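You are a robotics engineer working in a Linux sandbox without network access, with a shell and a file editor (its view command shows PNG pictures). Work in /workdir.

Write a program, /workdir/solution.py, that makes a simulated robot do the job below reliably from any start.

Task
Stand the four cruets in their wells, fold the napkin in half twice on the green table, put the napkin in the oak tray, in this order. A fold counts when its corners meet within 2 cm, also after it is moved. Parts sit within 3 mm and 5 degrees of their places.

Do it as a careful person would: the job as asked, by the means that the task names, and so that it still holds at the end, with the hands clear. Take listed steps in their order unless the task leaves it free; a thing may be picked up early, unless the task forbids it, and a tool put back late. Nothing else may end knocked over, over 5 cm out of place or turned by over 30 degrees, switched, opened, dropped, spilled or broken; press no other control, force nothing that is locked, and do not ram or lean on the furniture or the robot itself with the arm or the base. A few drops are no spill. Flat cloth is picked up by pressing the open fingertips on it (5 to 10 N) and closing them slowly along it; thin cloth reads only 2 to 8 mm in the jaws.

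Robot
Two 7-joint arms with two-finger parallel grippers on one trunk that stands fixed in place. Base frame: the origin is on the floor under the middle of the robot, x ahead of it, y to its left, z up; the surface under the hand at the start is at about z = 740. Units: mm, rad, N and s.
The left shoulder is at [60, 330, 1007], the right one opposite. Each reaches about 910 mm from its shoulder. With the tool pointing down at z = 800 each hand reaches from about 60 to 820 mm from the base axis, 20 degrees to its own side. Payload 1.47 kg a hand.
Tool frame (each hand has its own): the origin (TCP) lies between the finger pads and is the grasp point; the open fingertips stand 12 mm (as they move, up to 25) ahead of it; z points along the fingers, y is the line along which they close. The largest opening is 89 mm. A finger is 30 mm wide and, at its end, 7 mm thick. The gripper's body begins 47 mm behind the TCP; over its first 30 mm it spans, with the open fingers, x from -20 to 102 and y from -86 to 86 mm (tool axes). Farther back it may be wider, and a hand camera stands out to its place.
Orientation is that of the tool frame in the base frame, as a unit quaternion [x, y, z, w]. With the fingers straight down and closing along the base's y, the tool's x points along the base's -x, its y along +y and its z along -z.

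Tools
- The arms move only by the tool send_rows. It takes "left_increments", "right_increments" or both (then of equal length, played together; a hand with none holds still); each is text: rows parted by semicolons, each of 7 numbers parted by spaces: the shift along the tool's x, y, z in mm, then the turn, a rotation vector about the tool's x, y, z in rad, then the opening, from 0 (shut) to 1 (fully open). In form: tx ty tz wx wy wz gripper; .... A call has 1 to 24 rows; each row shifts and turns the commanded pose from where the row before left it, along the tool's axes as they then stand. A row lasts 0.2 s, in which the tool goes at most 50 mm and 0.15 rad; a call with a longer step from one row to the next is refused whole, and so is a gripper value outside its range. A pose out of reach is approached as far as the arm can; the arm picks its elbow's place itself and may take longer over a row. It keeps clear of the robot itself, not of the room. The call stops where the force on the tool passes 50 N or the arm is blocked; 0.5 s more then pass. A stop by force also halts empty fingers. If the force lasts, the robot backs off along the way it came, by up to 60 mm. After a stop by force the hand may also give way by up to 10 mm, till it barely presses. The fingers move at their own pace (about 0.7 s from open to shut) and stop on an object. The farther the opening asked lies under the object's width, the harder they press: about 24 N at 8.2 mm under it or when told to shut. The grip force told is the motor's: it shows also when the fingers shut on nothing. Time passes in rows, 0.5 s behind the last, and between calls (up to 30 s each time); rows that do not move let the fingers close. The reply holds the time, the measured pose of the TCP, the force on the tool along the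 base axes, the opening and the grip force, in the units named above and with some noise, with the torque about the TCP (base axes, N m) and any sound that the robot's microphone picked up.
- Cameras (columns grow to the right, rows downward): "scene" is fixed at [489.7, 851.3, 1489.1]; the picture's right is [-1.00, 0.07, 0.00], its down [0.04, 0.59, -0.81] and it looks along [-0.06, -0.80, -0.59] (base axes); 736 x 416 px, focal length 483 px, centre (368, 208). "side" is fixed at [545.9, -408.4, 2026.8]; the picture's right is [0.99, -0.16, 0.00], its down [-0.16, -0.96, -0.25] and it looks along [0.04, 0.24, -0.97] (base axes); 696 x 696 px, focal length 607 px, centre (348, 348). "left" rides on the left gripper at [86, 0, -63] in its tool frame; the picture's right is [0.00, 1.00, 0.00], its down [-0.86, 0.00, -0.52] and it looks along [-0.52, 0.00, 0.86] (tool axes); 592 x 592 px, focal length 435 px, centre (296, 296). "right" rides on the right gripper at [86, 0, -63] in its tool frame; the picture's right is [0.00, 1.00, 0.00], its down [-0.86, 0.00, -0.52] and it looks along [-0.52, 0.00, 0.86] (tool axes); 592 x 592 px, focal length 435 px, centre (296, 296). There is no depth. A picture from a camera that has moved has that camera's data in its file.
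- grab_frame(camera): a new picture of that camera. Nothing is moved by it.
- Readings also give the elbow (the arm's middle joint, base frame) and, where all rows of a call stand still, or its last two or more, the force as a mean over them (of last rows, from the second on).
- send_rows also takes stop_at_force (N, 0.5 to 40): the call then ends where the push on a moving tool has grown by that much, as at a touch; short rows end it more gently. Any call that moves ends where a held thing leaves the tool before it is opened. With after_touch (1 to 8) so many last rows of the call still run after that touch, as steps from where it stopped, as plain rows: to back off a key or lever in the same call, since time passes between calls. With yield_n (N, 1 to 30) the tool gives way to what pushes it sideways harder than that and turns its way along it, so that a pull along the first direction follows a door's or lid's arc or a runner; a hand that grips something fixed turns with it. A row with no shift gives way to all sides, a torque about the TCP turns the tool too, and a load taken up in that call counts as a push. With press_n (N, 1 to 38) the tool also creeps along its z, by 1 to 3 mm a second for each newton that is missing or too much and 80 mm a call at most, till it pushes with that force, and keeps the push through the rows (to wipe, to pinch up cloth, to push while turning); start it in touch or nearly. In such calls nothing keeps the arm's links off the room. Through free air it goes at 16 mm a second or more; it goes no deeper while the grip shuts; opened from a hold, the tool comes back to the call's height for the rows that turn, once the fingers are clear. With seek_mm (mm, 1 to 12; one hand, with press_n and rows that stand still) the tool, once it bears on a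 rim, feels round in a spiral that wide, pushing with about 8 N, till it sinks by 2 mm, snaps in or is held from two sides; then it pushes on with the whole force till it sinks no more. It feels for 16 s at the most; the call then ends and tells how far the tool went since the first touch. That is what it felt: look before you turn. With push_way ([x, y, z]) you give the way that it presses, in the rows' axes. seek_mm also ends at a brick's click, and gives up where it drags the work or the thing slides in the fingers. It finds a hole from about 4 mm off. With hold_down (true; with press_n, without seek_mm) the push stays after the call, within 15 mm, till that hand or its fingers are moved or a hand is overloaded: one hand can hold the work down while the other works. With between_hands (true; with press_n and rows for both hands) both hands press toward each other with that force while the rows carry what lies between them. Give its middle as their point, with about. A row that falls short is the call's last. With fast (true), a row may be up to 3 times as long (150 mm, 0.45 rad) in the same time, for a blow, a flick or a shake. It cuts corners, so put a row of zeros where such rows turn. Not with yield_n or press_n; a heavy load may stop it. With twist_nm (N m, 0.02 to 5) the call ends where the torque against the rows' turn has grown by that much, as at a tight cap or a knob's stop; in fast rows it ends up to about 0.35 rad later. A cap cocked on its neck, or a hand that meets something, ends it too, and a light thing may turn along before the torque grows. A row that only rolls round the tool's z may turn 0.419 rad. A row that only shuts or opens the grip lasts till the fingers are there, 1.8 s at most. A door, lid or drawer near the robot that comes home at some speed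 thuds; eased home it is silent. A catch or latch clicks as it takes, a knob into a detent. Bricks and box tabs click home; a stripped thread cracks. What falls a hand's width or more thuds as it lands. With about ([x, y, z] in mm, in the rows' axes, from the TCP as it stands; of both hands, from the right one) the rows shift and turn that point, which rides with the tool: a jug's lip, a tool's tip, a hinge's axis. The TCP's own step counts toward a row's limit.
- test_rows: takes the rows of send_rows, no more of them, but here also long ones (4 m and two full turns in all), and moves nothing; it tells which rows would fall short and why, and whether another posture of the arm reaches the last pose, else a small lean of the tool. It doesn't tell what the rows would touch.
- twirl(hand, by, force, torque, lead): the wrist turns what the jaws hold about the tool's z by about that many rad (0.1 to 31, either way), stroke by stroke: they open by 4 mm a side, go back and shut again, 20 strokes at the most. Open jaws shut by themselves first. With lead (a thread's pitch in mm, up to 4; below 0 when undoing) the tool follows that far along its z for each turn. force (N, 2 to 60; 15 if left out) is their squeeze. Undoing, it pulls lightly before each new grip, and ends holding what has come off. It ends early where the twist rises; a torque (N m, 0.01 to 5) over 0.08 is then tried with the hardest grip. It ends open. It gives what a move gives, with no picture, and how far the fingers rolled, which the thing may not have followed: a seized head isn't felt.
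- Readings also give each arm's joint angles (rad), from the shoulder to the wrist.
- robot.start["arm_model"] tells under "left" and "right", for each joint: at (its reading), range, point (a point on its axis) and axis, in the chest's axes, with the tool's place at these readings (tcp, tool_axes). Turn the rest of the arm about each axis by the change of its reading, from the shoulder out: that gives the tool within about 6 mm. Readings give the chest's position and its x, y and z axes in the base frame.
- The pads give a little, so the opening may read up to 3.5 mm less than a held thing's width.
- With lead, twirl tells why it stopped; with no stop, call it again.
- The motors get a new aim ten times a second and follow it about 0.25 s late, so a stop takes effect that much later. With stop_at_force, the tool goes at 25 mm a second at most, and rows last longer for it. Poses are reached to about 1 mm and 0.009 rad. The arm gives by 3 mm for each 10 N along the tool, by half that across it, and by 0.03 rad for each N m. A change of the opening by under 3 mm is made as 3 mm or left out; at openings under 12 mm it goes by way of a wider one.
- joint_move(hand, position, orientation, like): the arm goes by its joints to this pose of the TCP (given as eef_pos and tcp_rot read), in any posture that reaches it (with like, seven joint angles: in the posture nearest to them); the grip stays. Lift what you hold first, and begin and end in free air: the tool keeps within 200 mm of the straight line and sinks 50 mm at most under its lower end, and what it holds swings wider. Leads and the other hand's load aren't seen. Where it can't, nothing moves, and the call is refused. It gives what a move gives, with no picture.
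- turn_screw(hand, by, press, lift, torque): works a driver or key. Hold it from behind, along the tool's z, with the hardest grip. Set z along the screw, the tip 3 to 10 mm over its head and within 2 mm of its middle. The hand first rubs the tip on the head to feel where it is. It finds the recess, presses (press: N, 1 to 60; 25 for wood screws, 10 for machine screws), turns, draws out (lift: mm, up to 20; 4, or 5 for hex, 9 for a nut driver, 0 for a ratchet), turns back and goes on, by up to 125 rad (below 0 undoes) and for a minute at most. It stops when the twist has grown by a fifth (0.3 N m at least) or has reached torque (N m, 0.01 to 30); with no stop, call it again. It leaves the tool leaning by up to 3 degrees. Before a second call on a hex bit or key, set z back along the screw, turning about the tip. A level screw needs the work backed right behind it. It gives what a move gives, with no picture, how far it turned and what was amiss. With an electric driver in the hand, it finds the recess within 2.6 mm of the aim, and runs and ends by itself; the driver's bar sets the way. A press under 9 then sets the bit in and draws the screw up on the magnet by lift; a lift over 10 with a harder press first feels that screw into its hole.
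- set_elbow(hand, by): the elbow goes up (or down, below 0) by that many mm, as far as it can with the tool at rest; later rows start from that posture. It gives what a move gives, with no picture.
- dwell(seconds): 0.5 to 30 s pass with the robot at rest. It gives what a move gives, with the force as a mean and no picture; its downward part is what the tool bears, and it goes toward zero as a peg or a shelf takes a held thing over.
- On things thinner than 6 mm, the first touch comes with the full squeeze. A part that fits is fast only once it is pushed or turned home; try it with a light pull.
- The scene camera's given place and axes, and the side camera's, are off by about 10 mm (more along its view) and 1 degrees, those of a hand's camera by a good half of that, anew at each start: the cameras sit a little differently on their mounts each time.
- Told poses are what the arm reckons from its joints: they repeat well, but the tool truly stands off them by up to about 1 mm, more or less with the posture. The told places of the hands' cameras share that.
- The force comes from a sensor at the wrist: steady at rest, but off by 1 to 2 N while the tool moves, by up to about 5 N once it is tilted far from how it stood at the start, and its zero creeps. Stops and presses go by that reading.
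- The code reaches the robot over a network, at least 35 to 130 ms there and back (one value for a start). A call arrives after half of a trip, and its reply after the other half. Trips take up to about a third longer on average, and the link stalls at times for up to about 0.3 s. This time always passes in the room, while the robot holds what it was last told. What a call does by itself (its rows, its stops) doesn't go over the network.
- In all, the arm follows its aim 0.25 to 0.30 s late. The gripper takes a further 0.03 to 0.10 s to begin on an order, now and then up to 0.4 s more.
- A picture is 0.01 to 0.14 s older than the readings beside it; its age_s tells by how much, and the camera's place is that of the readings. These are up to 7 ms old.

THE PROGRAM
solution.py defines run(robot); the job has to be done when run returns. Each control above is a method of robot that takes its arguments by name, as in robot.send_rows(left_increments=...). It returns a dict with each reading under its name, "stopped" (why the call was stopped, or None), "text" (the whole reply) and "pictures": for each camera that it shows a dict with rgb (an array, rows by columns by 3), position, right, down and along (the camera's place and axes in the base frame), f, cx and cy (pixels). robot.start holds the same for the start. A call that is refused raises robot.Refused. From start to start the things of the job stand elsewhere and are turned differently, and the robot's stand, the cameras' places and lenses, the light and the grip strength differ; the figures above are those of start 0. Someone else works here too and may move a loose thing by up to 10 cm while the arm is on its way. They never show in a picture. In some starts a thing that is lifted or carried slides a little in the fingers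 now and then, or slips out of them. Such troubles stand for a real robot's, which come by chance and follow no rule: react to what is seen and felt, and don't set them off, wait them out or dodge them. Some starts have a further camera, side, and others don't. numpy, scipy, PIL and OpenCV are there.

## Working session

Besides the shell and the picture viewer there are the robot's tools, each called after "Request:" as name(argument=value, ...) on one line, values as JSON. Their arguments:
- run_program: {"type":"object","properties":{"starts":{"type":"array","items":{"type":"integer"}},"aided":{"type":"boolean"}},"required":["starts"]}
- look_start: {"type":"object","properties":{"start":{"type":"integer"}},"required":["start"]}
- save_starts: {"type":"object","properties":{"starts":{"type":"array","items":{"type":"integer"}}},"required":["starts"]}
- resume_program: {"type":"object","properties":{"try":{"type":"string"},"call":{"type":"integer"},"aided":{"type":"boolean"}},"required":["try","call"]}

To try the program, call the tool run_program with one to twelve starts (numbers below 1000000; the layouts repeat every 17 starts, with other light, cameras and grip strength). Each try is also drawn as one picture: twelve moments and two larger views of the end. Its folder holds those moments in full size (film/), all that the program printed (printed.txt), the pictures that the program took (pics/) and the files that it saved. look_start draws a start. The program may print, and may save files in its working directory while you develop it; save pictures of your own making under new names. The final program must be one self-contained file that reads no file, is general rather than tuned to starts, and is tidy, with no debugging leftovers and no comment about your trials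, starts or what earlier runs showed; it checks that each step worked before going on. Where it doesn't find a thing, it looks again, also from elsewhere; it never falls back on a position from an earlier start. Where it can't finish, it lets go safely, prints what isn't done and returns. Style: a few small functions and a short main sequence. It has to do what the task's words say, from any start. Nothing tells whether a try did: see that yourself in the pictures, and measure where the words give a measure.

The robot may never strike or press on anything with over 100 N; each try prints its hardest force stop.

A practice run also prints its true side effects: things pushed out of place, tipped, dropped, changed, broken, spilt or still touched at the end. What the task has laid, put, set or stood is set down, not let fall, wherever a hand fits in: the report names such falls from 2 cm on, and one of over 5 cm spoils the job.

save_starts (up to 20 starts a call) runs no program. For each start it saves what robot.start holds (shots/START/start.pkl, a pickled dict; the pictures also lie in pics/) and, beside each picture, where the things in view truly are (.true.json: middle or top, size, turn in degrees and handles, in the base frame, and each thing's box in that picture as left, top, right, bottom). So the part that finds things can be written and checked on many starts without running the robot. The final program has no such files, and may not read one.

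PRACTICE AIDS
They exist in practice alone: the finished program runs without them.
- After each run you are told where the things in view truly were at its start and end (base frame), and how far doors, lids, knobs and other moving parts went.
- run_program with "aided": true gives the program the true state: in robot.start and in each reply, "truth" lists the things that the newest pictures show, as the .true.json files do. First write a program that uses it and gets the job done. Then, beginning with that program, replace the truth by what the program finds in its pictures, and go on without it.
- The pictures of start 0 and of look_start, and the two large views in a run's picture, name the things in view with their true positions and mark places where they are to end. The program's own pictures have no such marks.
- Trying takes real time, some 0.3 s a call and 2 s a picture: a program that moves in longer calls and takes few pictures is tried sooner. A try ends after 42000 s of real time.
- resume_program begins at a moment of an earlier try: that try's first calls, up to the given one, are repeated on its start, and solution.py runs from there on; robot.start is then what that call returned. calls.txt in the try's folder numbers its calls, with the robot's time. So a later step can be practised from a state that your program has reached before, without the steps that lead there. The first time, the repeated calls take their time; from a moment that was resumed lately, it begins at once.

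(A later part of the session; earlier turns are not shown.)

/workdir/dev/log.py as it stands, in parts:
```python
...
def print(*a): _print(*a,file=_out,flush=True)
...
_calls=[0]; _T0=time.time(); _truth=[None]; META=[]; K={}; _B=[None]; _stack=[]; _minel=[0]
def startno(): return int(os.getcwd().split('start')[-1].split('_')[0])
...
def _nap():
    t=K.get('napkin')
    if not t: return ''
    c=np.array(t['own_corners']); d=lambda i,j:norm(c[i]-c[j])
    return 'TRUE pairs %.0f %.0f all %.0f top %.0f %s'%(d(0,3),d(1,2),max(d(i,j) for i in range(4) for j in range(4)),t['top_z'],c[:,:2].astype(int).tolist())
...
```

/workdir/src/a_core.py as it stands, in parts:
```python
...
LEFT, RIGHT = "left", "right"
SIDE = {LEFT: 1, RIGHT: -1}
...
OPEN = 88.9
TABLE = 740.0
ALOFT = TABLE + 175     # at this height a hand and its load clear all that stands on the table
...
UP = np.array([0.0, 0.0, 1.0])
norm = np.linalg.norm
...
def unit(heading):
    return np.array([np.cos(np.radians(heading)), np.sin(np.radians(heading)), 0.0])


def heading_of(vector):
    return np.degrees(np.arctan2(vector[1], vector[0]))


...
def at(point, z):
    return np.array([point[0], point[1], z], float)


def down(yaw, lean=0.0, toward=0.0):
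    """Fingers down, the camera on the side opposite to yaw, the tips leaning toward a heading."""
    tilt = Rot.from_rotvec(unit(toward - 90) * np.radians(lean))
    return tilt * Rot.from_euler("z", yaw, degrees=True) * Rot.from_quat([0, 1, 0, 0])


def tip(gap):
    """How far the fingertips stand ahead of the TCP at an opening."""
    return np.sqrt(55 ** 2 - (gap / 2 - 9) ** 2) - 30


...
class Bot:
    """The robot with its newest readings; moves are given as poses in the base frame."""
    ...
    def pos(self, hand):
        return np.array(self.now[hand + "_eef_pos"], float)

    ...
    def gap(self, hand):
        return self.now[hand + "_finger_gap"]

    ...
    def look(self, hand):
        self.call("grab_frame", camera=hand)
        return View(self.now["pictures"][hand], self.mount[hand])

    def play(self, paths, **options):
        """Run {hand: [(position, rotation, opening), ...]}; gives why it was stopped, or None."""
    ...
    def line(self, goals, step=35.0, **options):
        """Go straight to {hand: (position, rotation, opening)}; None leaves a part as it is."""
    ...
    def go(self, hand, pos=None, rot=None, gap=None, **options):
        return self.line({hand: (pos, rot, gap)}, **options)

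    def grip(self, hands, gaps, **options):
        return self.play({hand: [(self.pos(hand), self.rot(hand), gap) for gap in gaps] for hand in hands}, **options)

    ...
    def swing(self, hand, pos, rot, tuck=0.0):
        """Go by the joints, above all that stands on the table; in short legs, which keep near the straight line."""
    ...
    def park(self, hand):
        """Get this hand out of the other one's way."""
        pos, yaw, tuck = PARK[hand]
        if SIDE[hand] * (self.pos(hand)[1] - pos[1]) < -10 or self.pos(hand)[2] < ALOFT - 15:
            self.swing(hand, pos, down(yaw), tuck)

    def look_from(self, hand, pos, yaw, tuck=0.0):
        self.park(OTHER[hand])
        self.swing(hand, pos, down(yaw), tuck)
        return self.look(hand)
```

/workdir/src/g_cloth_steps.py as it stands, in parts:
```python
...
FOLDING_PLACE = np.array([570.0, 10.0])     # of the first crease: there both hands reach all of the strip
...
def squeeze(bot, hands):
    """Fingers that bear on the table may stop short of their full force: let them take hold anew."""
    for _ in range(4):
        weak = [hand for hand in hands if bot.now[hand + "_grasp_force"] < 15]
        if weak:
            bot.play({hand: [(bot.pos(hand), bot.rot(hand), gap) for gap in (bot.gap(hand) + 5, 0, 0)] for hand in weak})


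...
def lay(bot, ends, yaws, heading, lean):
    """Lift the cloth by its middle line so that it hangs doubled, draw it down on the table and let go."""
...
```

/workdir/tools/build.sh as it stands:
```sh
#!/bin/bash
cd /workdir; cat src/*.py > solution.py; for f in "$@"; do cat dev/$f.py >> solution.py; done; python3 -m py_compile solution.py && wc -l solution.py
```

```bash
cd /workdir; cat > dev/e9.py <<'E'


# ---- experiment
def true_nap(bot,middle):
    bot.look_from(RIGHT, at(np.array(middle,float) - [130, 0, 0], 1120), 0); print(_calls[0],_nap())
    return np.array(K['napkin']['own_corners'],float)
def pinch_t(bot,spots,opening,force,rows):
    def place(hand,gap):
        point,rot,_=spots[hand]; return point-rot.apply([0,0,tip(gap)])
    for above in (40,3):
        bot.line({h:(place(h,opening)+UP*above,spots[h][1],opening) for h in spots},step=25)
    bot.grip(spots,[opening]*3,press_n=force)
    bot.play({h:[(bot.pos(h)+place(h,g)-place(h,opening)+[0.1*(-1)**r,0,0],bot.rot(h),g) for r,g in enumerate([*np.linspace(opening,0,rows+1)[1:],0])] for h in spots},press_n=force)
    g=[(bot.gap(h),bot.now[h+'_grasp_force']) for h in spots]; squeeze(bot,spots); print('PINCH',g,[bot.gap(h) for h in spots])
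def lay_t(bot, ends, rots, heading, lean):
    paths = {hand: [] for hand in ends}
    for t in np.linspace(0, 1, 13):
        ahead, height = (np.interp(t, [0, 0.4, 0.92, 1], way) for way in ([-235, -135, -14, 0], [162, 140, 15, 10]))
        for hand, end in ends.items():
            rot = Rot.from_rotvec(unit(heading+90)*np.radians(lean*max(0,t-0.3)/0.7))*rots[hand]
            paths[hand].append((at(end, TABLE + height) + unit(heading) * ahead - rot.apply([0, 0, 25]), rot, 0))
    bot.line({hand: (bot.pos(hand) + UP * 176, None, None) for hand in ends}, step=30)
    bot.line({hand: (path[0][0] + UP * 14, path[0][1], None) for hand, path in paths.items()}, step=30)
    bot.play(paths); print('laid',[bot.gap(h) for h in ends])
    bot.line({hand: (bot.pos(hand) + UP * 3, None, 24) for hand in ends})
    bot.line({hand: (bot.pos(hand) + UP * 60 + unit(heading) * 35, None, None) for hand in ends}, step=30)
    bot.line({hand: (at(bot.pos(hand), ALOFT), None, OPEN) for hand in ends})
def first(bot,s):
    for t in bot.robot.start['truth']:
        if 'centre' in t: K[t['name']]=t
    far_right, far_left, near_left, near_right = np.array(K['napkin']['own_corners'],float)
    far_left=far_right+near_left-near_right
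    yaw = heading_of(far_right - near_right); d=-unit(yaw)*(s+1.5)/2
    points = {LEFT: at((far_left + near_left) / 2 - unit(yaw + 90) * 24+d, TABLE), RIGHT: at((far_right + near_right) / 2 + unit(yaw + 90) * 24+d, TABLE)}
    spots = {hand: (points[hand], down(yaw + 90 * SIDE[hand]), np.zeros(3)) for hand in SIDE}
    bot.park(LEFT)
    for hand in (RIGHT, LEFT): bot.swing(hand, at(points[hand], ALOFT), spots[hand][1])
    pinch_t(bot, spots, 46, 6, 10)
    half = norm(points[LEFT] - points[RIGHT]) / 2 + 2
    lay(bot, {hand: at(FOLDING_PLACE,TABLE) + unit(90 * SIDE[hand]) * half for hand in SIDE}, {LEFT: 90, RIGHT: -90}, 0, 25)
    return true_nap(bot,[500,10,0])
def _run(robot):
    k=startno()//17-130
    s=[6,10][k%2]; tilt=[8,14][k//2%2]; c=[-5,-2,1][k//4%3]; op,F,rows=48,10,6
    print('V s',s,'tilt',tilt,'c',c)
    bot=Bot(robot); C=first(bot,s)
    yaw=heading_of(C[1]+C[2]-C[0]-C[3])-90; u=unit(yaw); edge=at((C[0]+C[1])/2,TABLE+1); print('stagger',((C[3]+C[2]-C[0]-C[1])/2@u).round(1))
    rots={LEFT:down(yaw+180),RIGHT:down(yaw,tilt,yaw)}
    near=edge+u*(c+15*np.cos(np.radians(tilt)))+UP*15*np.sin(np.radians(tilt)); far=edge+u*(150+s/2)+UP
    spots={LEFT:(far,rots[LEFT],0),RIGHT:(near,rots[RIGHT],0)}
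    bot.swing(LEFT, far + [30, 200, 190], rots[LEFT], -180); bot.swing(RIGHT, near + UP * 130, down(yaw), -35); bot.go(LEFT, far + UP * 130)
    pinch_t(bot,spots,op,F,rows); bot.look(RIGHT); print(_nap())
    mid=(far+near)/2; w=norm((far-near)[:2])/2+1
    lay_t(bot,{h:mid+[w*SIDE[h],-40,0] for h in SIDE},{LEFT:down(180),RIGHT:down(0,tilt,0)},-90,15)
    bot.go(LEFT, bot.pos(LEFT) + [0, 350, 30]); true_nap(bot,mid+[0,30,0])
E
tools/build.sh log e9; python3 -c "
L=[3,8,14,4]
print([17*(130+k)+L[(k+k//4)%4] for k in range(12)])"; python3 - <<'E'
import sys; sys.path[:0]=['/workdir']
exec(open('/workdir/src/a_core.py').read())
print(down(90,25,180).apply([0,0,1]), (Rot.from_rotvec(unit(90)*np.radians(25))*down(90)).apply([0,0,1]))
E
```

```text
1068 solution.py
[2213, 2235, 2258, 2265, 2286, 2309, 2316, 2332, 2360, 2367, 2383, 2405]
[-0.42261826  0.         -0.90630779] [-0.42261826  0.         -0.90630779]
```

Request:
run_program(starts=[2213,2235,2258,2265,2286,2309,2316,2332,2360,2367,2383,2405], aided=true)

```text
start 2213: the program ran to its end; ended at 89 s after 54 calls; force stops 0; side effects: none; picture: runs/015_start2213/film.png
truly, at the start (base frame, mm): salt shaker middle [350.0, 285.0, 771.0], turned 160.0 degrees; pepper shaker middle [638.0, 226.0, 773.0], turned -82.0 degrees; vinegar cruet middle [701.0, 211.0, 785.0], turned -20.0 degrees; oil cruet middle [471.0, 261.0, 785.0], turned -67.0 degrees; napkin middle [494.0, -27.0, 741.0], its own corners [[690.0, -162.0, 741.0], [627.0, 168.0, 741.0], [298.0, 106.0, 741.0], [356.0, -219.0, 741.0]], 100% lying open; green table top [695.0, -83.0, 740.0], turned 90.0 degrees; oak tray top [474.0, -380.0, 748.0], turned 90.0 degrees; oak tray middle [510.0, -380.0, 752.0], turned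 -90.0 degrees
truly, at the end (base frame, mm): salt shaker middle [350.0, 285.0, 771.0], turned 160.0 degrees; pepper shaker middle [638.0, 226.0, 773.0], turned -82.0 degrees; vinegar cruet middle [701.0, 211.0, 785.0], turned -20.0 degrees; oil cruet middle [471.0, 261.0, 785.0], turned -67.0 degrees; napkin middle [496.0, 33.0, 744.0], its own corners [[418.0, 114.0, 741.0], [419.0, 122.0, 741.0], [413.0, 117.0, 741.0], [404.0, 86.0, 741.0]], 27% lying open; green table top [695.0, -83.0, 740.0], turned 90.0 degrees; oak tray top [474.0, -380.0, 748.0], turned 90.0 degrees

start 2235: the program ran to its end; ended at 100 s after 49 calls; force stops 0; side effects: none; picture: runs/015_start2235/film.png
truly, at the start (base frame, mm): salt shaker middle [315.0, 330.0, 771.0], turned -113.0 degrees; pepper shaker middle [484.0, 406.0, 773.0], turned 5.0 degrees; vinegar cruet middle [437.0, 273.0, 785.0], turned 61.0 degrees; oil cruet middle [549.0, 379.0, 785.0], turned -164.0 degrees; napkin middle [428.0, 4.0, 741.0], its own corners [[613.0, -146.0, 741.0], [577.0, 188.0, 741.0], [243.0, 152.0, 741.0], [275.0, -177.0, 741.0]], 100% lying open; green table top [595.0, -33.0, 740.0], turned 90.0 degrees; oak tray top [374.0, -330.0, 748.0], turned 90.0 degrees; oak tray middle [410.0, -330.0, 752.0], turned -90.0 degrees; tray leaflet middle [802.0, -276.0, 873.0], turned -79.0 degrees
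truly, at the end (base frame, mm): salt shaker middle [315.0, 330.0, 771.0], turned -113.0 degrees; pepper shaker middle [484.0, 406.0, 773.0], turned 5.0 degrees; vinegar cruet middle [437.0, 273.0, 785.0], turned 61.0 degrees; oil cruet middle [549.0, 379.0, 785.0], turned -164.0 degrees; napkin middle [527.0, 61.0, 747.0], its own corners [[481.0, 169.0, 754.0], [569.0, 192.0, 741.0], [420.0, 120.0, 741.0], [420.0, 118.0, 741.0]], 34% lying open; green table top [595.0, -33.0, 740.0], turned 90.0 degrees; oak tray top [374.0, -330.0, 748.0], turned 90.0 degrees

start 2258: the program ran to its end; ended at 115 s after 53 calls; force stops 0; side effects: none; picture: runs/015_start2258/film.png
truly, at the start (base frame, mm): salt shaker middle [550.0, 281.0, 771.0], turned -129.0 degrees; pepper shaker middle [653.0, 342.0, 773.0], turned 91.0 degrees; vinegar cruet middle [408.0, 330.0, 785.0], turned 124.0 degrees; oil cruet middle [737.0, 279.0, 785.0], turned -90.0 degrees; napkin middle [521.0, 6.0, 741.0], its own corners [[701.0, -150.0, 741.0], [675.0, 186.0, 741.0], [341.0, 160.0, 741.0], [363.0, -170.0, 741.0]], 100% lying open; green table top [695.0, -33.0, 740.0], turned 90.0 degrees; oak tray top [474.0, -330.0, 748.0], turned 90.0 degrees; oak tray middle [510.0, -330.0, 752.0], turned -90.0 degrees
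truly, at the end (base frame, mm): salt shaker middle [550.0, 281.0, 771.0], turned -129.0 degrees; pepper shaker middle [653.0, 342.0, 773.0], turned 91.0 degrees; vinegar cruet middle [408.0, 330.0, 785.0], turned 124.0 degrees; oil cruet middle [737.0, 279.0, 785.0], turned -90.0 degrees; napkin middle [511.0, 42.0, 747.0], its own corners [[494.0, 153.0, 741.0], [492.0, 154.0, 741.0], [421.0, 118.0, 741.0], [415.0, 103.0, 741.0]], 28% lying open; green table top [695.0, -33.0, 740.0], turned 90.0 degrees; oak tray top [474.0, -330.0, 748.0], turned 90.0 degrees

start 2265: the program ran to its end; ended at 116 s after 55 calls; force stops 0; side effects: none; picture: runs/015_start2265/film.png
truly, at the start (base frame, mm): salt shaker middle [575.0, 254.0, 771.0], turned 114.0 degrees; pepper shaker middle [456.0, 369.0, 773.0], turned 58.0 degrees; vinegar cruet middle [427.0, 229.0, 785.0], turned -125.0 degrees; oil cruet middle [605.0, 356.0, 785.0], turned -62.0 degrees; napkin middle [563.0, 6.0, 741.0], its own corners [[766.0, -120.0, 741.0], [689.0, 205.0, 741.0], [362.0, 130.0, 741.0], [435.0, -193.0, 741.0]], 100% lying open; green table top [745.0, -33.0, 740.0], turned 90.0 degrees; oak tray top [524.0, -330.0, 748.0], turned 90.0 degrees; oak tray middle [560.0, -330.0, 752.0], turned -90.0 degrees
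truly, at the end (base frame, mm): salt shaker middle [575.0, 254.0, 771.0], turned 114.0 degrees; pepper shaker middle [456.0, 369.0, 773.0], turned 58.0 degrees; vinegar cruet middle [427.0, 229.0, 785.0], turned -125.0 degrees; oil cruet middle [605.0, 356.0, 785.0], turned -62.0 degrees; napkin middle [499.0, 39.0, 744.0], its own corners [[426.0, 127.0, 741.0], [427.0, 127.0, 741.0], [414.0, 116.0, 743.0], [417.0, 110.0, 741.0]], 28% lying open; green table top [745.0, -33.0, 740.0], turned 90.0 degrees; oak tray top [524.0, -330.0, 748.0], turned 90.0 degrees

start 2286: the program ran to its end; ended at 111 s after 56 calls; force stops 0; side effects: none; picture: runs/015_start2286/film.png
truly, at the start (base frame, mm): salt shaker middle [315.0, 330.0, 771.0], turned -113.0 degrees; pepper shaker middle [484.0, 406.0, 773.0], turned 5.0 degrees; vinegar cruet middle [437.0, 273.0, 785.0], turned 61.0 degrees; oil cruet middle [549.0, 379.0, 785.0], turned -164.0 degrees; napkin middle [428.0, 4.0, 741.0], its own corners [[613.0, -146.0, 741.0], [577.0, 188.0, 741.0], [243.0, 152.0, 741.0], [275.0, -177.0, 741.0]], 100% lying open; green table top [595.0, -33.0, 740.0], turned 90.0 degrees; oak tray top [374.0, -330.0, 748.0], turned 90.0 degrees; oak tray middle [410.0, -330.0, 752.0], turned -90.0 degrees
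truly, at the end (base frame, mm): salt shaker middle [315.0, 330.0, 771.0], turned -113.0 degrees; pepper shaker middle [484.0, 406.0, 773.0], turned 5.0 degrees; vinegar cruet middle [437.0, 273.0, 785.0], turned 61.0 degrees; oil cruet middle [549.0, 379.0, 785.0], turned -164.0 degrees; napkin middle [498.0, 37.0, 742.0], its own corners [[420.0, 119.0, 741.0], [418.0, 120.0, 742.0], [417.0, 120.0, 743.0], [415.0, 105.0, 741.0]], 27% lying open; green table top [595.0, -33.0, 740.0], turned 90.0 degrees; oak tray top [374.0, -330.0, 748.0], turned 90.0 degrees

start 2309: the program ran to its end; ended at 97 s after 50 calls; force stops 0; side effects: none; picture: runs/015_start2309/film.png
truly, at the start (base frame, mm): salt shaker middle [550.0, 281.0, 771.0], turned -129.0 degrees; pepper shaker middle [653.0, 342.0, 773.0], turned 91.0 degrees; vinegar cruet middle [408.0, 330.0, 785.0], turned 123.0 degrees; oil cruet middle [737.0, 279.0, 785.0], turned -90.0 degrees; napkin middle [521.0, 6.0, 741.0], its own corners [[701.0, -150.0, 741.0], [675.0, 186.0, 741.0], [341.0, 160.0, 741.0], [363.0, -171.0, 741.0]], 100% lying open; green table top [695.0, -33.0, 740.0], turned 90.0 degrees; oak tray top [474.0, -330.0, 748.0], turned 90.0 degrees; oak tray middle [510.0, -330.0, 752.0], turned -90.0 degrees
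truly, at the end (base frame, mm): salt shaker middle [550.0, 281.0, 771.0], turned -129.0 degrees; pepper shaker middle [653.0, 342.0, 773.0], turned 91.0 degrees; vinegar cruet middle [408.0, 330.0, 785.0], turned 123.0 degrees; oil cruet middle [737.0, 279.0, 785.0], turned -90.0 degrees; napkin middle [498.0, 35.0, 742.0], its own corners [[419.0, 117.0, 741.0], [419.0, 118.0, 742.0], [418.0, 117.0, 743.0], [414.0, 105.0, 741.0]], 27% lying open; green table top [695.0, -33.0, 740.0], turned 90.0 degrees; oak tray top [474.0, -330.0, 748.0], turned 90.0 degrees

start 2316: the program ran to its end; ended at 107 s after 46 calls; force stops 0; side effects: none; picture: runs/015_start2316/film.png
truly, at the start (base frame, mm): salt shaker middle [575.0, 254.0, 771.0], turned 114.0 degrees; pepper shaker middle [456.0, 369.0, 773.0], turned 58.0 degrees; vinegar cruet middle [427.0, 229.0, 785.0], turned -125.0 degrees; oil cruet middle [605.0, 356.0, 785.0], turned -62.0 degrees; napkin middle [563.0, 6.0, 741.0], its own corners [[766.0, -120.0, 741.0], [689.0, 205.0, 741.0], [362.0, 130.0, 741.0], [435.0, -193.0, 741.0]], 100% lying open; green table top [745.0, -33.0, 740.0], turned 90.0 degrees; oak tray top [524.0, -330.0, 748.0], turned 90.0 degrees; oak tray middle [560.0, -330.0, 752.0], turned -90.0 degrees
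truly, at the end (base frame, mm): salt shaker middle [575.0, 254.0, 771.0], turned 114.0 degrees; pepper shaker middle [456.0, 369.0, 773.0], turned 58.0 degrees; vinegar cruet middle [427.0, 229.0, 785.0], turned -125.0 degrees; oil cruet middle [605.0, 356.0, 785.0], turned -62.0 degrees; napkin middle [500.0, 35.0, 742.0], its own corners [[420.0, 116.0, 741.0], [423.0, 117.0, 742.0], [419.0, 117.0, 743.0], [415.0, 105.0, 741.0]], 27% lying open; green table top [745.0, -33.0, 740.0], turned 90.0 degrees; oak tray top [524.0, -330.0, 748.0], turned 90.0 degrees

start 2332: the program ran to its end; ended at 101 s after 50 calls; force stops 0; side effects: none; picture: runs/015_start2332/film.png
truly, at the start (base frame, mm): salt shaker middle [350.0, 285.0, 771.0], turned 160.0 degrees; pepper shaker middle [638.0, 226.0, 773.0], turned -82.0 degrees; vinegar cruet middle [701.0, 211.0, 785.0], turned -20.0 degrees; oil cruet middle [471.0, 261.0, 785.0], turned -67.0 degrees; napkin middle [494.0, -27.0, 741.0], its own corners [[690.0, -162.0, 741.0], [627.0, 168.0, 741.0], [298.0, 106.0, 741.0], [356.0, -219.0, 741.0]], 100% lying open; green table top [695.0, -83.0, 740.0], turned 90.0 degrees; oak tray top [474.0, -380.0, 748.0], turned 90.0 degrees; oak tray middle [510.0, -380.0, 752.0], turned -90.0 degrees
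truly, at the end (base frame, mm): salt shaker middle [350.0, 285.0, 771.0], turned 160.0 degrees; pepper shaker middle [638.0, 226.0, 773.0], turned -82.0 degrees; vinegar cruet middle [701.0, 211.0, 785.0], turned -20.0 degrees; oil cruet middle [471.0, 261.0, 785.0], turned -67.0 degrees; napkin middle [498.0, 35.0, 742.0], its own corners [[419.0, 117.0, 741.0], [419.0, 118.0, 742.0], [417.0, 117.0, 742.0], [414.0, 106.0, 741.0]], 27% lying open; green table top [695.0, -83.0, 740.0], turned 90.0 degrees; oak tray top [474.0, -380.0, 748.0], turned 90.0 degrees

start 2360: the program ran to its end; ended at 118 s after 54 calls; force stops 0; side effects: none; picture: runs/015_start2360/film.png
truly, at the start (base frame, mm): salt shaker middle [550.0, 281.0, 771.0], turned -129.0 degrees; pepper shaker middle [653.0, 342.0, 773.0], turned 91.0 degrees; vinegar cruet middle [408.0, 330.0, 785.0], turned 123.0 degrees; oil cruet middle [737.0, 279.0, 785.0], turned -90.0 degrees; napkin middle [521.0, 6.0, 741.0], its own corners [[701.0, -150.0, 741.0], [675.0, 186.0, 741.0], [341.0, 160.0, 741.0], [363.0, -171.0, 741.0]], 100% lying open; green table top [695.0, -33.0, 740.0], turned 90.0 degrees; oak tray top [474.0, -330.0, 748.0], turned 90.0 degrees; oak tray middle [510.0, -330.0, 752.0], turned -90.0 degrees
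truly, at the end (base frame, mm): salt shaker middle [550.0, 281.0, 771.0], turned -129.0 degrees; pepper shaker middle [653.0, 342.0, 773.0], turned 91.0 degrees; vinegar cruet middle [408.0, 330.0, 785.0], turned 123.0 degrees; oil cruet middle [737.0, 279.0, 785.0], turned -90.0 degrees; napkin middle [497.0, 36.0, 742.0], its own corners [[422.0, 120.0, 741.0], [421.0, 121.0, 742.0], [418.0, 120.0, 743.0], [417.0, 111.0, 741.0]], 27% lying open; green table top [695.0, -33.0, 740.0], turned 90.0 degrees; oak tray top [474.0, -330.0, 748.0], turned 90.0 degrees

start 2367: the program ran to its end; ended at 100 s after 52 calls; force stops 0; side effects: none; picture: runs/015_start2367/film.png
truly, at the start (base frame, mm): salt shaker middle [575.0, 254.0, 771.0], turned 114.0 degrees; pepper shaker middle [456.0, 369.0, 773.0], turned 58.0 degrees; vinegar cruet middle [427.0, 229.0, 785.0], turned -125.0 degrees; oil cruet middle [605.0, 356.0, 785.0], turned -62.0 degrees; napkin middle [563.0, 6.0, 741.0], its own corners [[766.0, -120.0, 741.0], [689.0, 205.0, 741.0], [362.0, 130.0, 741.0], [435.0, -193.0, 741.0]], 100% lying open; green table top [745.0, -33.0, 740.0], turned 90.0 degrees; oak tray top [524.0, -330.0, 748.0], turned 90.0 degrees; oak tray middle [560.0, -330.0, 752.0], turned -90.0 degrees
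truly, at the end (base frame, mm): salt shaker middle [575.0, 254.0, 771.0], turned 114.0 degrees; pepper shaker middle [456.0, 369.0, 773.0], turned 58.0 degrees; vinegar cruet middle [427.0, 229.0, 785.0], turned -125.0 degrees; oil cruet middle [605.0, 356.0, 785.0], turned -62.0 degrees; napkin middle [497.0, 36.0, 743.0], its own corners [[420.0, 119.0, 741.0], [419.0, 119.0, 742.0], [417.0, 120.0, 743.0], [416.0, 109.0, 741.0]], 27% lying open; green table top [745.0, -33.0, 740.0], turned 90.0 degrees; oak tray top [524.0, -330.0, 748.0], turned 90.0 degrees

start 2383: the program ran to its end; ended at 99 s after 51 calls; force stops 0; side effects: none; picture: runs/015_start2383/film.png
truly, at the start (base frame, mm): salt shaker middle [350.0, 285.0, 771.0], turned 160.0 degrees; pepper shaker middle [638.0, 226.0, 773.0], turned -82.0 degrees; vinegar cruet middle [701.0, 211.0, 785.0], turned -20.0 degrees; oil cruet middle [471.0, 261.0, 785.0], turned -67.0 degrees; napkin middle [494.0, -27.0, 741.0], its own corners [[690.0, -162.0, 741.0], [627.0, 168.0, 741.0], [298.0, 106.0, 741.0], [356.0, -219.0, 741.0]], 100% lying open; green table top [695.0, -83.0, 740.0], turned 90.0 degrees; oak tray top [474.0, -380.0, 748.0], turned 90.0 degrees; oak tray middle [510.0, -380.0, 752.0], turned -90.0 degrees
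truly, at the end (base frame, mm): salt shaker middle [350.0, 285.0, 771.0], turned 160.0 degrees; pepper shaker middle [638.0, 226.0, 773.0], turned -82.0 degrees; vinegar cruet middle [701.0, 211.0, 785.0], turned -20.0 degrees; oil cruet middle [471.0, 261.0, 785.0], turned -67.0 degrees; napkin middle [498.0, 39.0, 742.0], its own corners [[422.0, 123.0, 741.0], [420.0, 124.0, 742.0], [418.0, 124.0, 743.0], [417.0, 111.0, 741.0]], 26% lying open; green table top [695.0, -83.0, 740.0], turned 90.0 degrees; oak tray top [474.0, -380.0, 748.0], turned 90.0 degrees

start 2405: the program ran to its end; ended at 107 s after 52 calls; force stops 0; side effects: none; picture: runs/015_start2405/film.png
truly, at the start (base frame, mm): salt shaker middle [315.0, 330.0, 771.0], turned -113.0 degrees; pepper shaker middle [484.0, 406.0, 773.0], turned 5.0 degrees; vinegar cruet middle [437.0, 273.0, 785.0], turned 61.0 degrees; oil cruet middle [549.0, 379.0, 785.0], turned -164.0 degrees; napkin middle [428.0, 4.0, 741.0], its own corners [[613.0, -146.0, 741.0], [577.0, 188.0, 741.0], [243.0, 152.0, 741.0], [275.0, -177.0, 741.0]], 100% lying open; green table top [595.0, -33.0, 740.0], turned 90.0 degrees; oak tray top [374.0, -330.0, 748.0], turned 90.0 degrees; oak tray middle [410.0, -330.0, 752.0], turned -90.0 degrees; tray leaflet middle [802.0, -276.0, 873.0], turned -79.0 degrees
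truly, at the end (base frame, mm): salt shaker middle [315.0, 330.0, 771.0], turned -113.0 degrees; pepper shaker middle [484.0, 406.0, 773.0], turned 5.0 degrees; vinegar cruet middle [437.0, 273.0, 785.0], turned 61.0 degrees; oil cruet middle [549.0, 379.0, 785.0], turned -164.0 degrees; napkin middle [499.0, 35.0, 742.0], its own corners [[418.0, 114.0, 741.0], [418.0, 116.0, 742.0], [416.0, 115.0, 743.0], [415.0, 108.0, 741.0]], 27% lying open; green table top [595.0, -33.0, 740.0], turned 90.0 degrees; oak tray top [374.0, -330.0, 748.0], turned 90.0 degrees
```

```bash
cd /workdir; cat > tools/ex.sh <<'E'
#!/bin/bash
for d in $(ls -d runs/$1_* | sort); do echo "== ${d#*start} $(grep -vE "^(END|[0-9]+ t[0-9]+ )" $d/log.txt | sed -E 's/ top [0-9]+ \[\[.*//; s/TRUE pairs//' | cut -c1-${2:-110} | tr '\n' ';') $(tail -1 $d/log.txt | grep -oE '\[\[.*')"; done
E
chmod +x tools/ex.sh; tools/ex.sh 015
```

```text
== 2213 V s 6 tilt 8 c -5;PINCH [(2.0, 28.0), (2.0, 27.7)] [2.0, 2.0];28  2 3 all 340;stagger -1.5;PINCH [(2.8, 27.7), (2.4, 28.1)] [2.8, 2.4]; 3 3 all 299;laid [2.8, 2.4];54  31 8 all 39; [[418, 114], [419, 122], [413, 117], [404, 86]]
== 2235 V s 10 tilt 8 c -5;PINCH [(2.4, 4.4), (2.4, 2.9)] [2.0, 2.0];23  1 3 all 338;stagger -2.0;PINCH [(2.0, 24.7), (2.0, 26.8)] [2.0, 2.0]; 6 9 all 309;laid [1.5, 2.0];49  81 165 all 166; [[481, 169], [569, 192], [420, 120], [420, 118]]
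== 2258 V s 6 tilt 14 c -5;PINCH [(2.3, 3.7), (2.3, 3.9)] [2.1, 2.1];25  2 2 all 339;stagger -1.5;PINCH [(6.8, 3.1), (2.1, 21.8)] [3.1, 2.1]; 2 3 all 304;laid [3.1, 2.1];53  93 80 all 93; [[494, 153], [492, 154], [421, 118], [415, 103]]
== 2265 V s 10 tilt 14 c -5;PINCH [(2.6, 3.2), (2.0, 28.4)] [2.0, 2.0];27  2 4 all 339;stagger -2.0;PINCH [(2.6, 28.0), (5.9, 4.0)] [2.6, 2.3]; 2 3 all 303;laid [2.6, 2.0];55  19 17 all 20; [[426, 127], [427, 127], [414, 116], [417, 110]]
== 2286 V s 6 tilt 8 c -2;PINCH [(2.7, 2.6), (2.4, 3.9)] [2.0, 2.0];27  3 3 all 339;stagger -2.5;PINCH [(5.4, 4.2), (7.1, 3.6)] [2.7, 4.4]; 1 1 all 302;laid [2.7, 4.4];56  15 1 all 15; [[420, 119], [418, 120], [417, 120], [415, 105]]
== 2309 V s 10 tilt 8 c -2;PINCH [(2.0, 27.7), (2.4, 3.0)] [2.0, 2.0];24  2 2 all 340;stagger -1.5;PINCH [(2.8, 25.8), (4.0, 28.1)] [2.8, 4.0]; 2 1 all 300;laid [2.8, 4.0];50  13 2 all 14; [[419, 117], [419, 118], [418, 117], [414, 105]]
== 2316 V s 6 tilt 14 c -2;PINCH [(2.0, 27.9), (3.2, 3.6)] [2.0, 2.0];21  3 4 all 339;stagger -2.0;PINCH [(2.7, 27.6), (4.1, 25.7)] [2.7, 4.1]; 1 3 all 299;laid [2.7, 3.6];46  12 4 all 14; [[420, 116], [423, 117], [419, 117], [415, 105]]
== 2332 V s 10 tilt 14 c -2;PINCH [(1.9, 27.6), (1.9, 27.5)] [1.9, 1.9];23  2 4 all 339;stagger -2.5;PINCH [(2.9, 19.8), (7.2, 3.0)] [2.9, 4.0]; 1 2 all 302;laid [2.9, 4.0];50  12 2 all 13; [[419, 117], [419, 118], [417, 117], [414, 106]]
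== 2360 V s 6 tilt 8 c 1;PINCH [(1.9, 24.0), (3.2, 3.6)] [1.9, 1.9];28  2 3 all 339;stagger -2.0;PINCH [(5.1, 4.1), (4.8, 15.9)] [2.9, 4.8]; 2 2 all 301;laid [2.9, 4.5];54  10 3 all 11; [[422, 120], [421, 121], [418, 120], [417, 111]]
== 2367 V s 10 tilt 8 c 1;PINCH [(2.3, 7.5), (4.4, 3.8)] [2.1, 2.1];26  4 4 all 340;stagger -2.5;PINCH [(2.3, 28.0), (7.3, 5.2)] [2.3, 4.4]; 2 4 all 306;laid [2.3, 4.4];52  11 2 all 11; [[420, 119], [419, 119], [417, 120], [416, 109]]
== 2383 V s 6 tilt 14 c 1;PINCH [(2.1, 27.9), (2.1, 28.0)] [2.1, 2.1];23  1 3 all 339;stagger -2.0;PINCH [(7.2, 3.2), (8.7, 3.8)] [2.9, 3.6]; 2 3 all 305;laid [2.9, 3.6];51  13 2 all 13; [[422, 123], [420, 124], [418, 124], [417, 111]]
== 2405 V s 10 tilt 14 c 1;PINCH [(2.1, 28.1), (2.1, 28.4)] [2.1, 2.1];25  3 2 all 340;stagger -1.5;PINCH [(2.9, 27.6), (6.8, 7.8)] [2.9, 3.6]; 3 2 all 306;laid [2.9, 3.6];52  7 2 all 9; [[418, 114], [418, 116], [416, 115], [415, 108]]
```

```bash
cd /workdir; python3 - <<'E'
s=open('dev/e9.py').read()
s=s[:s.index('def _run')]+'''def _run(robot):
    k=startno()//17-145
    tf=[0,10][k%2]; tilt=[8,14][k//2%2]; c=[3,7,12][k//4%3]; op,F,rows=46,10,6
    print('V tf',tf,'tilt',tilt,'c',c)
    bot=Bot(robot); C=first(bot,-1.5)
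    yaw=heading_of(C[1]+C[2]-C[0]-C[3])-90; u=unit(yaw); edge=at((C[0]+C[1])/2,TABLE+1)
    rots={LEFT:down(yaw+180,tf,yaw+180),RIGHT:down(yaw,tilt,yaw)}
    near=edge+u*(c+15*np.cos(np.radians(tilt)))+UP*15*np.sin(np.radians(tilt)); far=edge+u*(150-(c-3 if tf else 0))+UP*(1+15*np.sin(np.radians(tf)))
    spots={LEFT:(far,rots[LEFT],0),RIGHT:(near,rots[RIGHT],0)}
    bot.swing(LEFT, far + [30, 200, 190], down(yaw+180), -180); bot.swing(RIGHT, near + UP * 130, down(yaw), -35); bot.go(LEFT, far + UP * 130)
    pinch_t(bot,spots,op,F,rows); bot.look(RIGHT); print(_nap())
    mid=(far+near)/2; w=norm((far-near)[:2])/2+1
    lay_t(bot,{h:mid+[w*SIDE[h],-40,0] for h in SIDE},{LEFT:down(180,tf,180),RIGHT:down(0,tilt,0)},-90,15)
    bot.go(LEFT, bot.pos(LEFT) + [0, 350, 30]); true_nap(bot,mid+[0,30,0])
'''
open('dev/e10.py','w').write(s)
E
tools/build.sh log e10; python3 -c "
L=[3,8,14,4]
print([17*(145+k)+L[(k+k//4)%4] for k in range(12)])"
```

```text
1068 solution.py
[2468, 2490, 2513, 2520, 2541, 2564, 2571, 2587, 2615, 2622, 2638, 2660]
```

Request:
run_program(starts=[2468,2490,2513,2520,2541,2564,2571,2587,2615,2622,2638,2660], aided=true)

```text
start 2468: the program ran to its end; ended at 110 s after 54 calls; force stops 0; side effects: none; picture: runs/016_start2468/film.png
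truly, at the start (base frame, mm): salt shaker middle [350.0, 285.0, 771.0], turned 160.0 degrees; pepper shaker middle [638.0, 226.0, 773.0], turned -82.0 degrees; vinegar cruet middle [701.0, 211.0, 785.0], turned -20.0 degrees; oil cruet middle [471.0, 261.0, 785.0], turned -67.0 degrees; napkin middle [494.0, -27.0, 741.0], its own corners [[690.0, -162.0, 741.0], [627.0, 168.0, 741.0], [298.0, 106.0, 741.0], [356.0, -219.0, 741.0]], 100% lying open; green table top [695.0, -83.0, 740.0], turned 90.0 degrees; oak tray top [474.0, -380.0, 748.0], turned 90.0 degrees; oak tray middle [510.0, -380.0, 752.0], turned -90.0 degrees
truly, at the end (base frame, mm): salt shaker middle [350.0, 285.0, 771.0], turned 160.0 degrees; pepper shaker middle [638.0, 226.0, 773.0], turned -82.0 degrees; vinegar cruet middle [701.0, 211.0, 785.0], turned -20.0 degrees; oil cruet middle [471.0, 261.0, 785.0], turned -67.0 degrees; napkin middle [511.0, 39.0, 746.0], its own corners [[483.0, 119.0, 741.0], [494.0, 158.0, 741.0], [412.0, 110.0, 741.0], [412.0, 89.0, 741.0]], 30% lying open; green table top [695.0, -83.0, 740.0], turned 90.0 degrees; oak tray top [474.0, -380.0, 748.0], turned 90.0 degrees

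start 2490: the program ran to its end; ended at 109 s after 56 calls; force stops 0; side effects: none; picture: runs/016_start2490/film.png
truly, at the start (base frame, mm): salt shaker middle [315.0, 330.0, 771.0], turned -113.0 degrees; pepper shaker middle [484.0, 406.0, 773.0], turned 5.0 degrees; vinegar cruet middle [437.0, 273.0, 785.0], turned 61.0 degrees; oil cruet middle [549.0, 380.0, 785.0], turned -164.0 degrees; napkin middle [428.0, 4.0, 741.0], its own corners [[613.0, -146.0, 741.0], [577.0, 188.0, 741.0], [243.0, 152.0, 741.0], [275.0, -177.0, 741.0]], 100% lying open; green table top [595.0, -33.0, 740.0], turned 90.0 degrees; oak tray top [374.0, -330.0, 748.0], turned 90.0 degrees; oak tray middle [410.0, -330.0, 752.0], turned -90.0 degrees; tray leaflet middle [802.0, -276.0, 873.0], turned -79.0 degrees
truly, at the end (base frame, mm): salt shaker middle [315.0, 330.0, 771.0], turned -113.0 degrees; pepper shaker middle [484.0, 406.0, 773.0], turned 5.0 degrees; vinegar cruet middle [437.0, 273.0, 785.0], turned 61.0 degrees; oil cruet middle [549.0, 380.0, 785.0], turned -164.0 degrees; napkin middle [501.0, 39.0, 742.0], its own corners [[422.0, 121.0, 741.0], [421.0, 122.0, 742.0], [420.0, 121.0, 743.0], [420.0, 111.0, 741.0]], 26% lying open; green table top [595.0, -33.0, 740.0], turned 90.0 degrees; oak tray top [374.0, -330.0, 748.0], turned 90.0 degrees

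start 2513: the program ran to its end; ended at 101 s after 52 calls; force stops 0; side effects: none; picture: runs/016_start2513/film.png
truly, at the start (base frame, mm): salt shaker middle [550.0, 281.0, 771.0], turned -129.0 degrees; pepper shaker middle [653.0, 342.0, 773.0], turned 91.0 degrees; vinegar cruet middle [408.0, 330.0, 785.0], turned 124.0 degrees; oil cruet middle [737.0, 279.0, 785.0], turned -90.0 degrees; napkin middle [521.0, 6.0, 741.0], its own corners [[701.0, -150.0, 741.0], [675.0, 186.0, 741.0], [341.0, 160.0, 741.0], [363.0, -170.0, 741.0]], 100% lying open; green table top [695.0, -33.0, 740.0], turned 90.0 degrees; oak tray top [474.0, -330.0, 748.0], turned 90.0 degrees; oak tray middle [510.0, -330.0, 752.0], turned -90.0 degrees
truly, at the end (base frame, mm): salt shaker middle [550.0, 281.0, 771.0], turned -129.0 degrees; pepper shaker middle [653.0, 342.0, 773.0], turned 91.0 degrees; vinegar cruet middle [408.0, 330.0, 785.0], turned 124.0 degrees; oil cruet middle [737.0, 279.0, 785.0], turned -90.0 degrees; napkin middle [501.0, 40.0, 742.0], its own corners [[424.0, 123.0, 741.0], [423.0, 124.0, 742.0], [421.0, 123.0, 743.0], [421.0, 115.0, 741.0]], 25% lying open; green table top [695.0, -33.0, 740.0], turned 90.0 degrees; oak tray top [474.0, -330.0, 748.0], turned 90.0 degrees

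start 2520: the program ran to its end; ended at 103 s after 54 calls; force stops 0; side effects: none; picture: runs/016_start2520/film.png
truly, at the start (base frame, mm): salt shaker middle [575.0, 254.0, 771.0], turned 114.0 degrees; pepper shaker middle [456.0, 369.0, 773.0], turned 58.0 degrees; vinegar cruet middle [427.0, 229.0, 785.0], turned -125.0 degrees; oil cruet middle [605.0, 356.0, 785.0], turned -62.0 degrees; napkin middle [563.0, 6.0, 741.0], its own corners [[766.0, -120.0, 741.0], [689.0, 205.0, 741.0], [362.0, 130.0, 741.0], [435.0, -193.0, 741.0]], 100% lying open; green table top [745.0, -33.0, 740.0], turned 90.0 degrees; oak tray top [524.0, -330.0, 748.0], turned 90.0 degrees
truly, at the end (base frame, mm): salt shaker middle [575.0, 254.0, 771.0], turned 114.0 degrees; pepper shaker middle [456.0, 369.0, 773.0], turned 58.0 degrees; vinegar cruet middle [427.0, 229.0, 785.0], turned -125.0 degrees; oil cruet middle [605.0, 356.0, 785.0], turned -62.0 degrees; napkin middle [499.0, 36.0, 742.0], its own corners [[422.0, 119.0, 741.0], [423.0, 120.0, 742.0], [420.0, 121.0, 743.0], [417.0, 109.0, 741.0]], 27% lying open; green table top [745.0, -33.0, 740.0], turned 90.0 degrees; oak tray top [524.0, -330.0, 748.0], turned 90.0 degrees

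start 2541: the program ran to its end; ended at 101 s after 54 calls; force stops 0; side effects: none; picture: runs/016_start2541/film.png
truly, at the start (base frame, mm): salt shaker middle [315.0, 330.0, 771.0], turned -113.0 degrees; pepper shaker middle [484.0, 406.0, 773.0], turned 5.0 degrees; vinegar cruet middle [437.0, 273.0, 785.0], turned 61.0 degrees; oil cruet middle [549.0, 380.0, 785.0], turned -164.0 degrees; napkin middle [428.0, 4.0, 741.0], its own corners [[613.0, -146.0, 741.0], [577.0, 188.0, 741.0], [243.0, 152.0, 741.0], [275.0, -177.0, 741.0]], 100% lying open; green table top [595.0, -33.0, 740.0], turned 90.0 degrees; oak tray top [374.0, -330.0, 748.0], turned 90.0 degrees; oak tray middle [410.0, -330.0, 752.0], turned -90.0 degrees; tray leaflet middle [802.0, -276.0, 873.0], turned -79.0 degrees
truly, at the end (base frame, mm): salt shaker middle [315.0, 330.0, 771.0], turned -113.0 degrees; pepper shaker middle [484.0, 406.0, 773.0], turned 5.0 degrees; vinegar cruet middle [437.0, 273.0, 785.0], turned 61.0 degrees; oil cruet middle [549.0, 380.0, 785.0], turned -164.0 degrees; napkin middle [518.0, 43.0, 746.0], its own corners [[509.0, 124.0, 741.0], [510.0, 165.0, 741.0], [419.0, 117.0, 741.0], [415.0, 93.0, 741.0]], 31% lying open; green table top [595.0, -33.0, 740.0], turned 90.0 degrees; oak tray top [374.0, -330.0, 748.0], turned 90.0 degrees

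start 2564: the program ran to its end; ended at 111 s after 55 calls; force stops 0; side effects: none; picture: runs/016_start2564/film.png
truly, at the start (base frame, mm): salt shaker middle [550.0, 281.0, 771.0], turned -129.0 degrees; pepper shaker middle [653.0, 342.0, 773.0], turned 91.0 degrees; vinegar cruet middle [408.0, 330.0, 785.0], turned 123.0 degrees; oil cruet middle [737.0, 279.0, 785.0], turned -90.0 degrees; napkin middle [521.0, 6.0, 741.0], its own corners [[701.0, -150.0, 741.0], [675.0, 186.0, 741.0], [341.0, 160.0, 741.0], [363.0, -171.0, 741.0]], 100% lying open; green table top [695.0, -33.0, 740.0], turned 90.0 degrees; oak tray top [474.0, -330.0, 748.0], turned 90.0 degrees; oak tray middle [510.0, -330.0, 752.0], turned -90.0 degrees
truly, at the end (base frame, mm): salt shaker middle [550.0, 281.0, 771.0], turned -129.0 degrees; pepper shaker middle [653.0, 342.0, 773.0], turned 91.0 degrees; vinegar cruet middle [408.0, 330.0, 785.0], turned 123.0 degrees; oil cruet middle [737.0, 279.0, 785.0], turned -90.0 degrees; napkin middle [501.0, 38.0, 742.0], its own corners [[423.0, 121.0, 741.0], [423.0, 122.0, 742.0], [421.0, 120.0, 743.0], [419.0, 111.0, 741.0]], 26% lying open; green table top [695.0, -33.0, 740.0], turned 90.0 degrees; oak tray top [474.0, -330.0, 748.0], turned 90.0 degrees

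start 2571: the program ran to its end; ended at 107 s after 54 calls; force stops 0; side effects: none; picture: runs/016_start2571/film.png
truly, at the start (base frame, mm): salt shaker middle [575.0, 254.0, 771.0], turned 114.0 degrees; pepper shaker middle [456.0, 369.0, 773.0], turned 58.0 degrees; vinegar cruet middle [428.0, 229.0, 785.0], turned -125.0 degrees; oil cruet middle [605.0, 356.0, 785.0], turned -62.0 degrees; napkin middle [563.0, 6.0, 741.0], its own corners [[766.0, -120.0, 741.0], [689.0, 204.0, 741.0], [362.0, 130.0, 741.0], [434.0, -193.0, 741.0]], 100% lying open; green table top [745.0, -33.0, 740.0], turned 90.0 degrees; oak tray top [524.0, -330.0, 748.0], turned 90.0 degrees
truly, at the end (base frame, mm): salt shaker middle [575.0, 254.0, 771.0], turned 114.0 degrees; pepper shaker middle [456.0, 369.0, 773.0], turned 58.0 degrees; vinegar cruet middle [428.0, 229.0, 785.0], turned -125.0 degrees; oil cruet middle [605.0, 356.0, 785.0], turned -62.0 degrees; napkin middle [497.0, 37.0, 742.0], its own corners [[418.0, 118.0, 741.0], [420.0, 119.0, 742.0], [415.0, 118.0, 743.0], [413.0, 105.0, 741.0]], 27% lying open; green table top [745.0, -33.0, 740.0], turned 90.0 degrees; oak tray top [524.0, -330.0, 748.0], turned 90.0 degrees

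start 2587: the program ran to its end; ended at 106 s after 56 calls; force stops 0; side effects: none; picture: runs/016_start2587/film.png
truly, at the start (base frame, mm): salt shaker middle [350.0, 285.0, 771.0], turned 160.0 degrees; pepper shaker middle [638.0, 226.0, 773.0], turned -82.0 degrees; vinegar cruet middle [701.0, 211.0, 785.0], turned -20.0 degrees; oil cruet middle [471.0, 261.0, 785.0], turned -67.0 degrees; napkin middle [494.0, -27.0, 741.0], its own corners [[690.0, -162.0, 741.0], [627.0, 168.0, 741.0], [298.0, 106.0, 741.0], [356.0, -219.0, 741.0]], 100% lying open; green table top [695.0, -83.0, 740.0], turned 90.0 degrees; oak tray top [474.0, -380.0, 748.0], turned 90.0 degrees; oak tray middle [510.0, -380.0, 752.0], turned -90.0 degrees
truly, at the end (base frame, mm): salt shaker middle [350.0, 285.0, 771.0], turned 160.0 degrees; pepper shaker middle [638.0, 226.0, 773.0], turned -82.0 degrees; vinegar cruet middle [701.0, 211.0, 785.0], turned -20.0 degrees; oil cruet middle [471.0, 261.0, 785.0], turned -67.0 degrees; napkin middle [508.0, 41.0, 745.0], its own corners [[487.0, 156.0, 741.0], [481.0, 157.0, 741.0], [399.0, 100.0, 741.0], [417.0, 104.0, 741.0]], 30% lying open; green table top [695.0, -83.0, 740.0], turned 90.0 degrees; oak tray top [474.0, -380.0, 748.0], turned 90.0 degrees

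start 2615: the program ran to its end; ended at 90 s after 51 calls; force stops 0; side effects: none; picture: runs/016_start2615/film.png
truly, at the start (base frame, mm): salt shaker middle [550.0, 281.0, 771.0], turned -129.0 degrees; pepper shaker middle [653.0, 342.0, 773.0], turned 91.0 degrees; vinegar cruet middle [408.0, 330.0, 785.0], turned 124.0 degrees; oil cruet middle [737.0, 279.0, 785.0], turned -90.0 degrees; napkin middle [521.0, 6.0, 741.0], its own corners [[701.0, -150.0, 741.0], [675.0, 186.0, 741.0], [341.0, 160.0, 741.0], [363.0, -170.0, 741.0]], 100% lying open; green table top [695.0, -33.0, 740.0], turned 90.0 degrees; oak tray top [474.0, -330.0, 748.0], turned 90.0 degrees; oak tray middle [510.0, -330.0, 752.0], turned -90.0 degrees
truly, at the end (base frame, mm): salt shaker middle [550.0, 281.0, 771.0], turned -129.0 degrees; pepper shaker middle [653.0, 342.0, 773.0], turned 91.0 degrees; vinegar cruet middle [408.0, 330.0, 785.0], turned 124.0 degrees; oil cruet middle [737.0, 279.0, 785.0], turned -90.0 degrees; napkin middle [514.0, 42.0, 750.0], its own corners [[477.0, 130.0, 742.0], [521.0, 167.0, 741.0], [423.0, 122.0, 741.0], [394.0, 69.0, 741.0]], 30% lying open; green table top [695.0, -33.0, 740.0], turned 90.0 degrees; oak tray top [474.0, -330.0, 748.0], turned 90.0 degrees

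start 2622: the program ran to its end; ended at 91 s after 52 calls; force stops 0; side effects: none; picture: runs/016_start2622/film.png
truly, at the start (base frame, mm): salt shaker middle [575.0, 254.0, 771.0], turned 114.0 degrees; pepper shaker middle [456.0, 369.0, 773.0], turned 58.0 degrees; vinegar cruet middle [427.0, 229.0, 785.0], turned -125.0 degrees; oil cruet middle [605.0, 356.0, 785.0], turned -62.0 degrees; napkin middle [563.0, 6.0, 741.0], its own corners [[766.0, -120.0, 741.0], [689.0, 205.0, 741.0], [362.0, 130.0, 741.0], [435.0, -193.0, 741.0]], 100% lying open; green table top [745.0, -33.0, 740.0], turned 90.0 degrees; oak tray top [524.0, -330.0, 748.0], turned 90.0 degrees; oak tray middle [560.0, -330.0, 752.0], turned -90.0 degrees
truly, at the end (base frame, mm): salt shaker middle [575.0, 254.0, 771.0], turned 114.0 degrees; pepper shaker middle [456.0, 369.0, 773.0], turned 58.0 degrees; vinegar cruet middle [427.0, 229.0, 785.0], turned -125.0 degrees; oil cruet middle [605.0, 356.0, 785.0], turned -62.0 degrees; napkin middle [498.0, 38.0, 743.0], its own corners [[422.0, 122.0, 741.0], [425.0, 126.0, 741.0], [421.0, 124.0, 742.0], [416.0, 110.0, 741.0]], 26% lying open; green table top [745.0, -33.0, 740.0], turned 90.0 degrees; oak tray top [524.0, -330.0, 748.0], turned 90.0 degrees

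start 2638: the program ran to its end; ended at 91 s after 50 calls; force stops 0; side effects: none; picture: runs/016_start2638/film.png
truly, at the start (base frame, mm): salt shaker middle [350.0, 285.0, 771.0], turned 160.0 degrees; pepper shaker middle [638.0, 226.0, 773.0], turned -82.0 degrees; vinegar cruet middle [701.0, 211.0, 785.0], turned -20.0 degrees; oil cruet middle [471.0, 261.0, 785.0], turned -67.0 degrees; napkin middle [494.0, -27.0, 741.0], its own corners [[690.0, -162.0, 741.0], [627.0, 168.0, 741.0], [298.0, 106.0, 741.0], [356.0, -219.0, 741.0]], 100% lying open; green table top [695.0, -83.0, 740.0], turned 90.0 degrees; oak tray top [474.0, -380.0, 748.0], turned 90.0 degrees; oak tray middle [510.0, -380.0, 752.0], turned -90.0 degrees
truly, at the end (base frame, mm): salt shaker middle [350.0, 285.0, 771.0], turned 160.0 degrees; pepper shaker middle [638.0, 226.0, 773.0], turned -82.0 degrees; vinegar cruet middle [701.0, 211.0, 785.0], turned -20.0 degrees; oil cruet middle [471.0, 261.0, 785.0], turned -67.0 degrees; napkin middle [499.0, 41.0, 743.0], its own corners [[421.0, 123.0, 741.0], [426.0, 129.0, 742.0], [416.0, 122.0, 743.0], [415.0, 110.0, 741.0]], 27% lying open; green table top [695.0, -83.0, 740.0], turned 90.0 degrees; oak tray top [474.0, -380.0, 748.0], turned 90.0 degrees

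start 2660: the program ran to its end; ended at 117 s after 53 calls; force stops 0; side effects: none; picture: runs/016_start2660/film.png
truly, at the start (base frame, mm): salt shaker middle [315.0, 330.0, 771.0], turned -113.0 degrees; pepper shaker middle [484.0, 406.0, 773.0], turned 5.0 degrees; vinegar cruet middle [437.0, 273.0, 785.0], turned 61.0 degrees; oil cruet middle [549.0, 380.0, 785.0], turned -164.0 degrees; napkin middle [428.0, 4.0, 741.0], its own corners [[613.0, -146.0, 741.0], [577.0, 188.0, 741.0], [243.0, 152.0, 741.0], [275.0, -177.0, 741.0]], 100% lying open; green table top [595.0, -33.0, 740.0], turned 90.0 degrees; oak tray top [374.0, -330.0, 748.0], turned 90.0 degrees; oak tray middle [410.0, -330.0, 752.0], turned -90.0 degrees
truly, at the end (base frame, mm): salt shaker middle [315.0, 330.0, 771.0], turned -113.0 degrees; pepper shaker middle [484.0, 406.0, 773.0], turned 5.0 degrees; vinegar cruet middle [437.0, 273.0, 785.0], turned 61.0 degrees; oil cruet middle [549.0, 380.0, 785.0], turned -164.0 degrees; napkin middle [498.0, 41.0, 743.0], its own corners [[421.0, 124.0, 741.0], [420.0, 127.0, 742.0], [420.0, 125.0, 743.0], [417.0, 113.0, 741.0]], 26% lying open; green table top [595.0, -33.0, 740.0], turned 90.0 degrees; oak tray top [374.0, -330.0, 748.0], turned 90.0 degrees
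```

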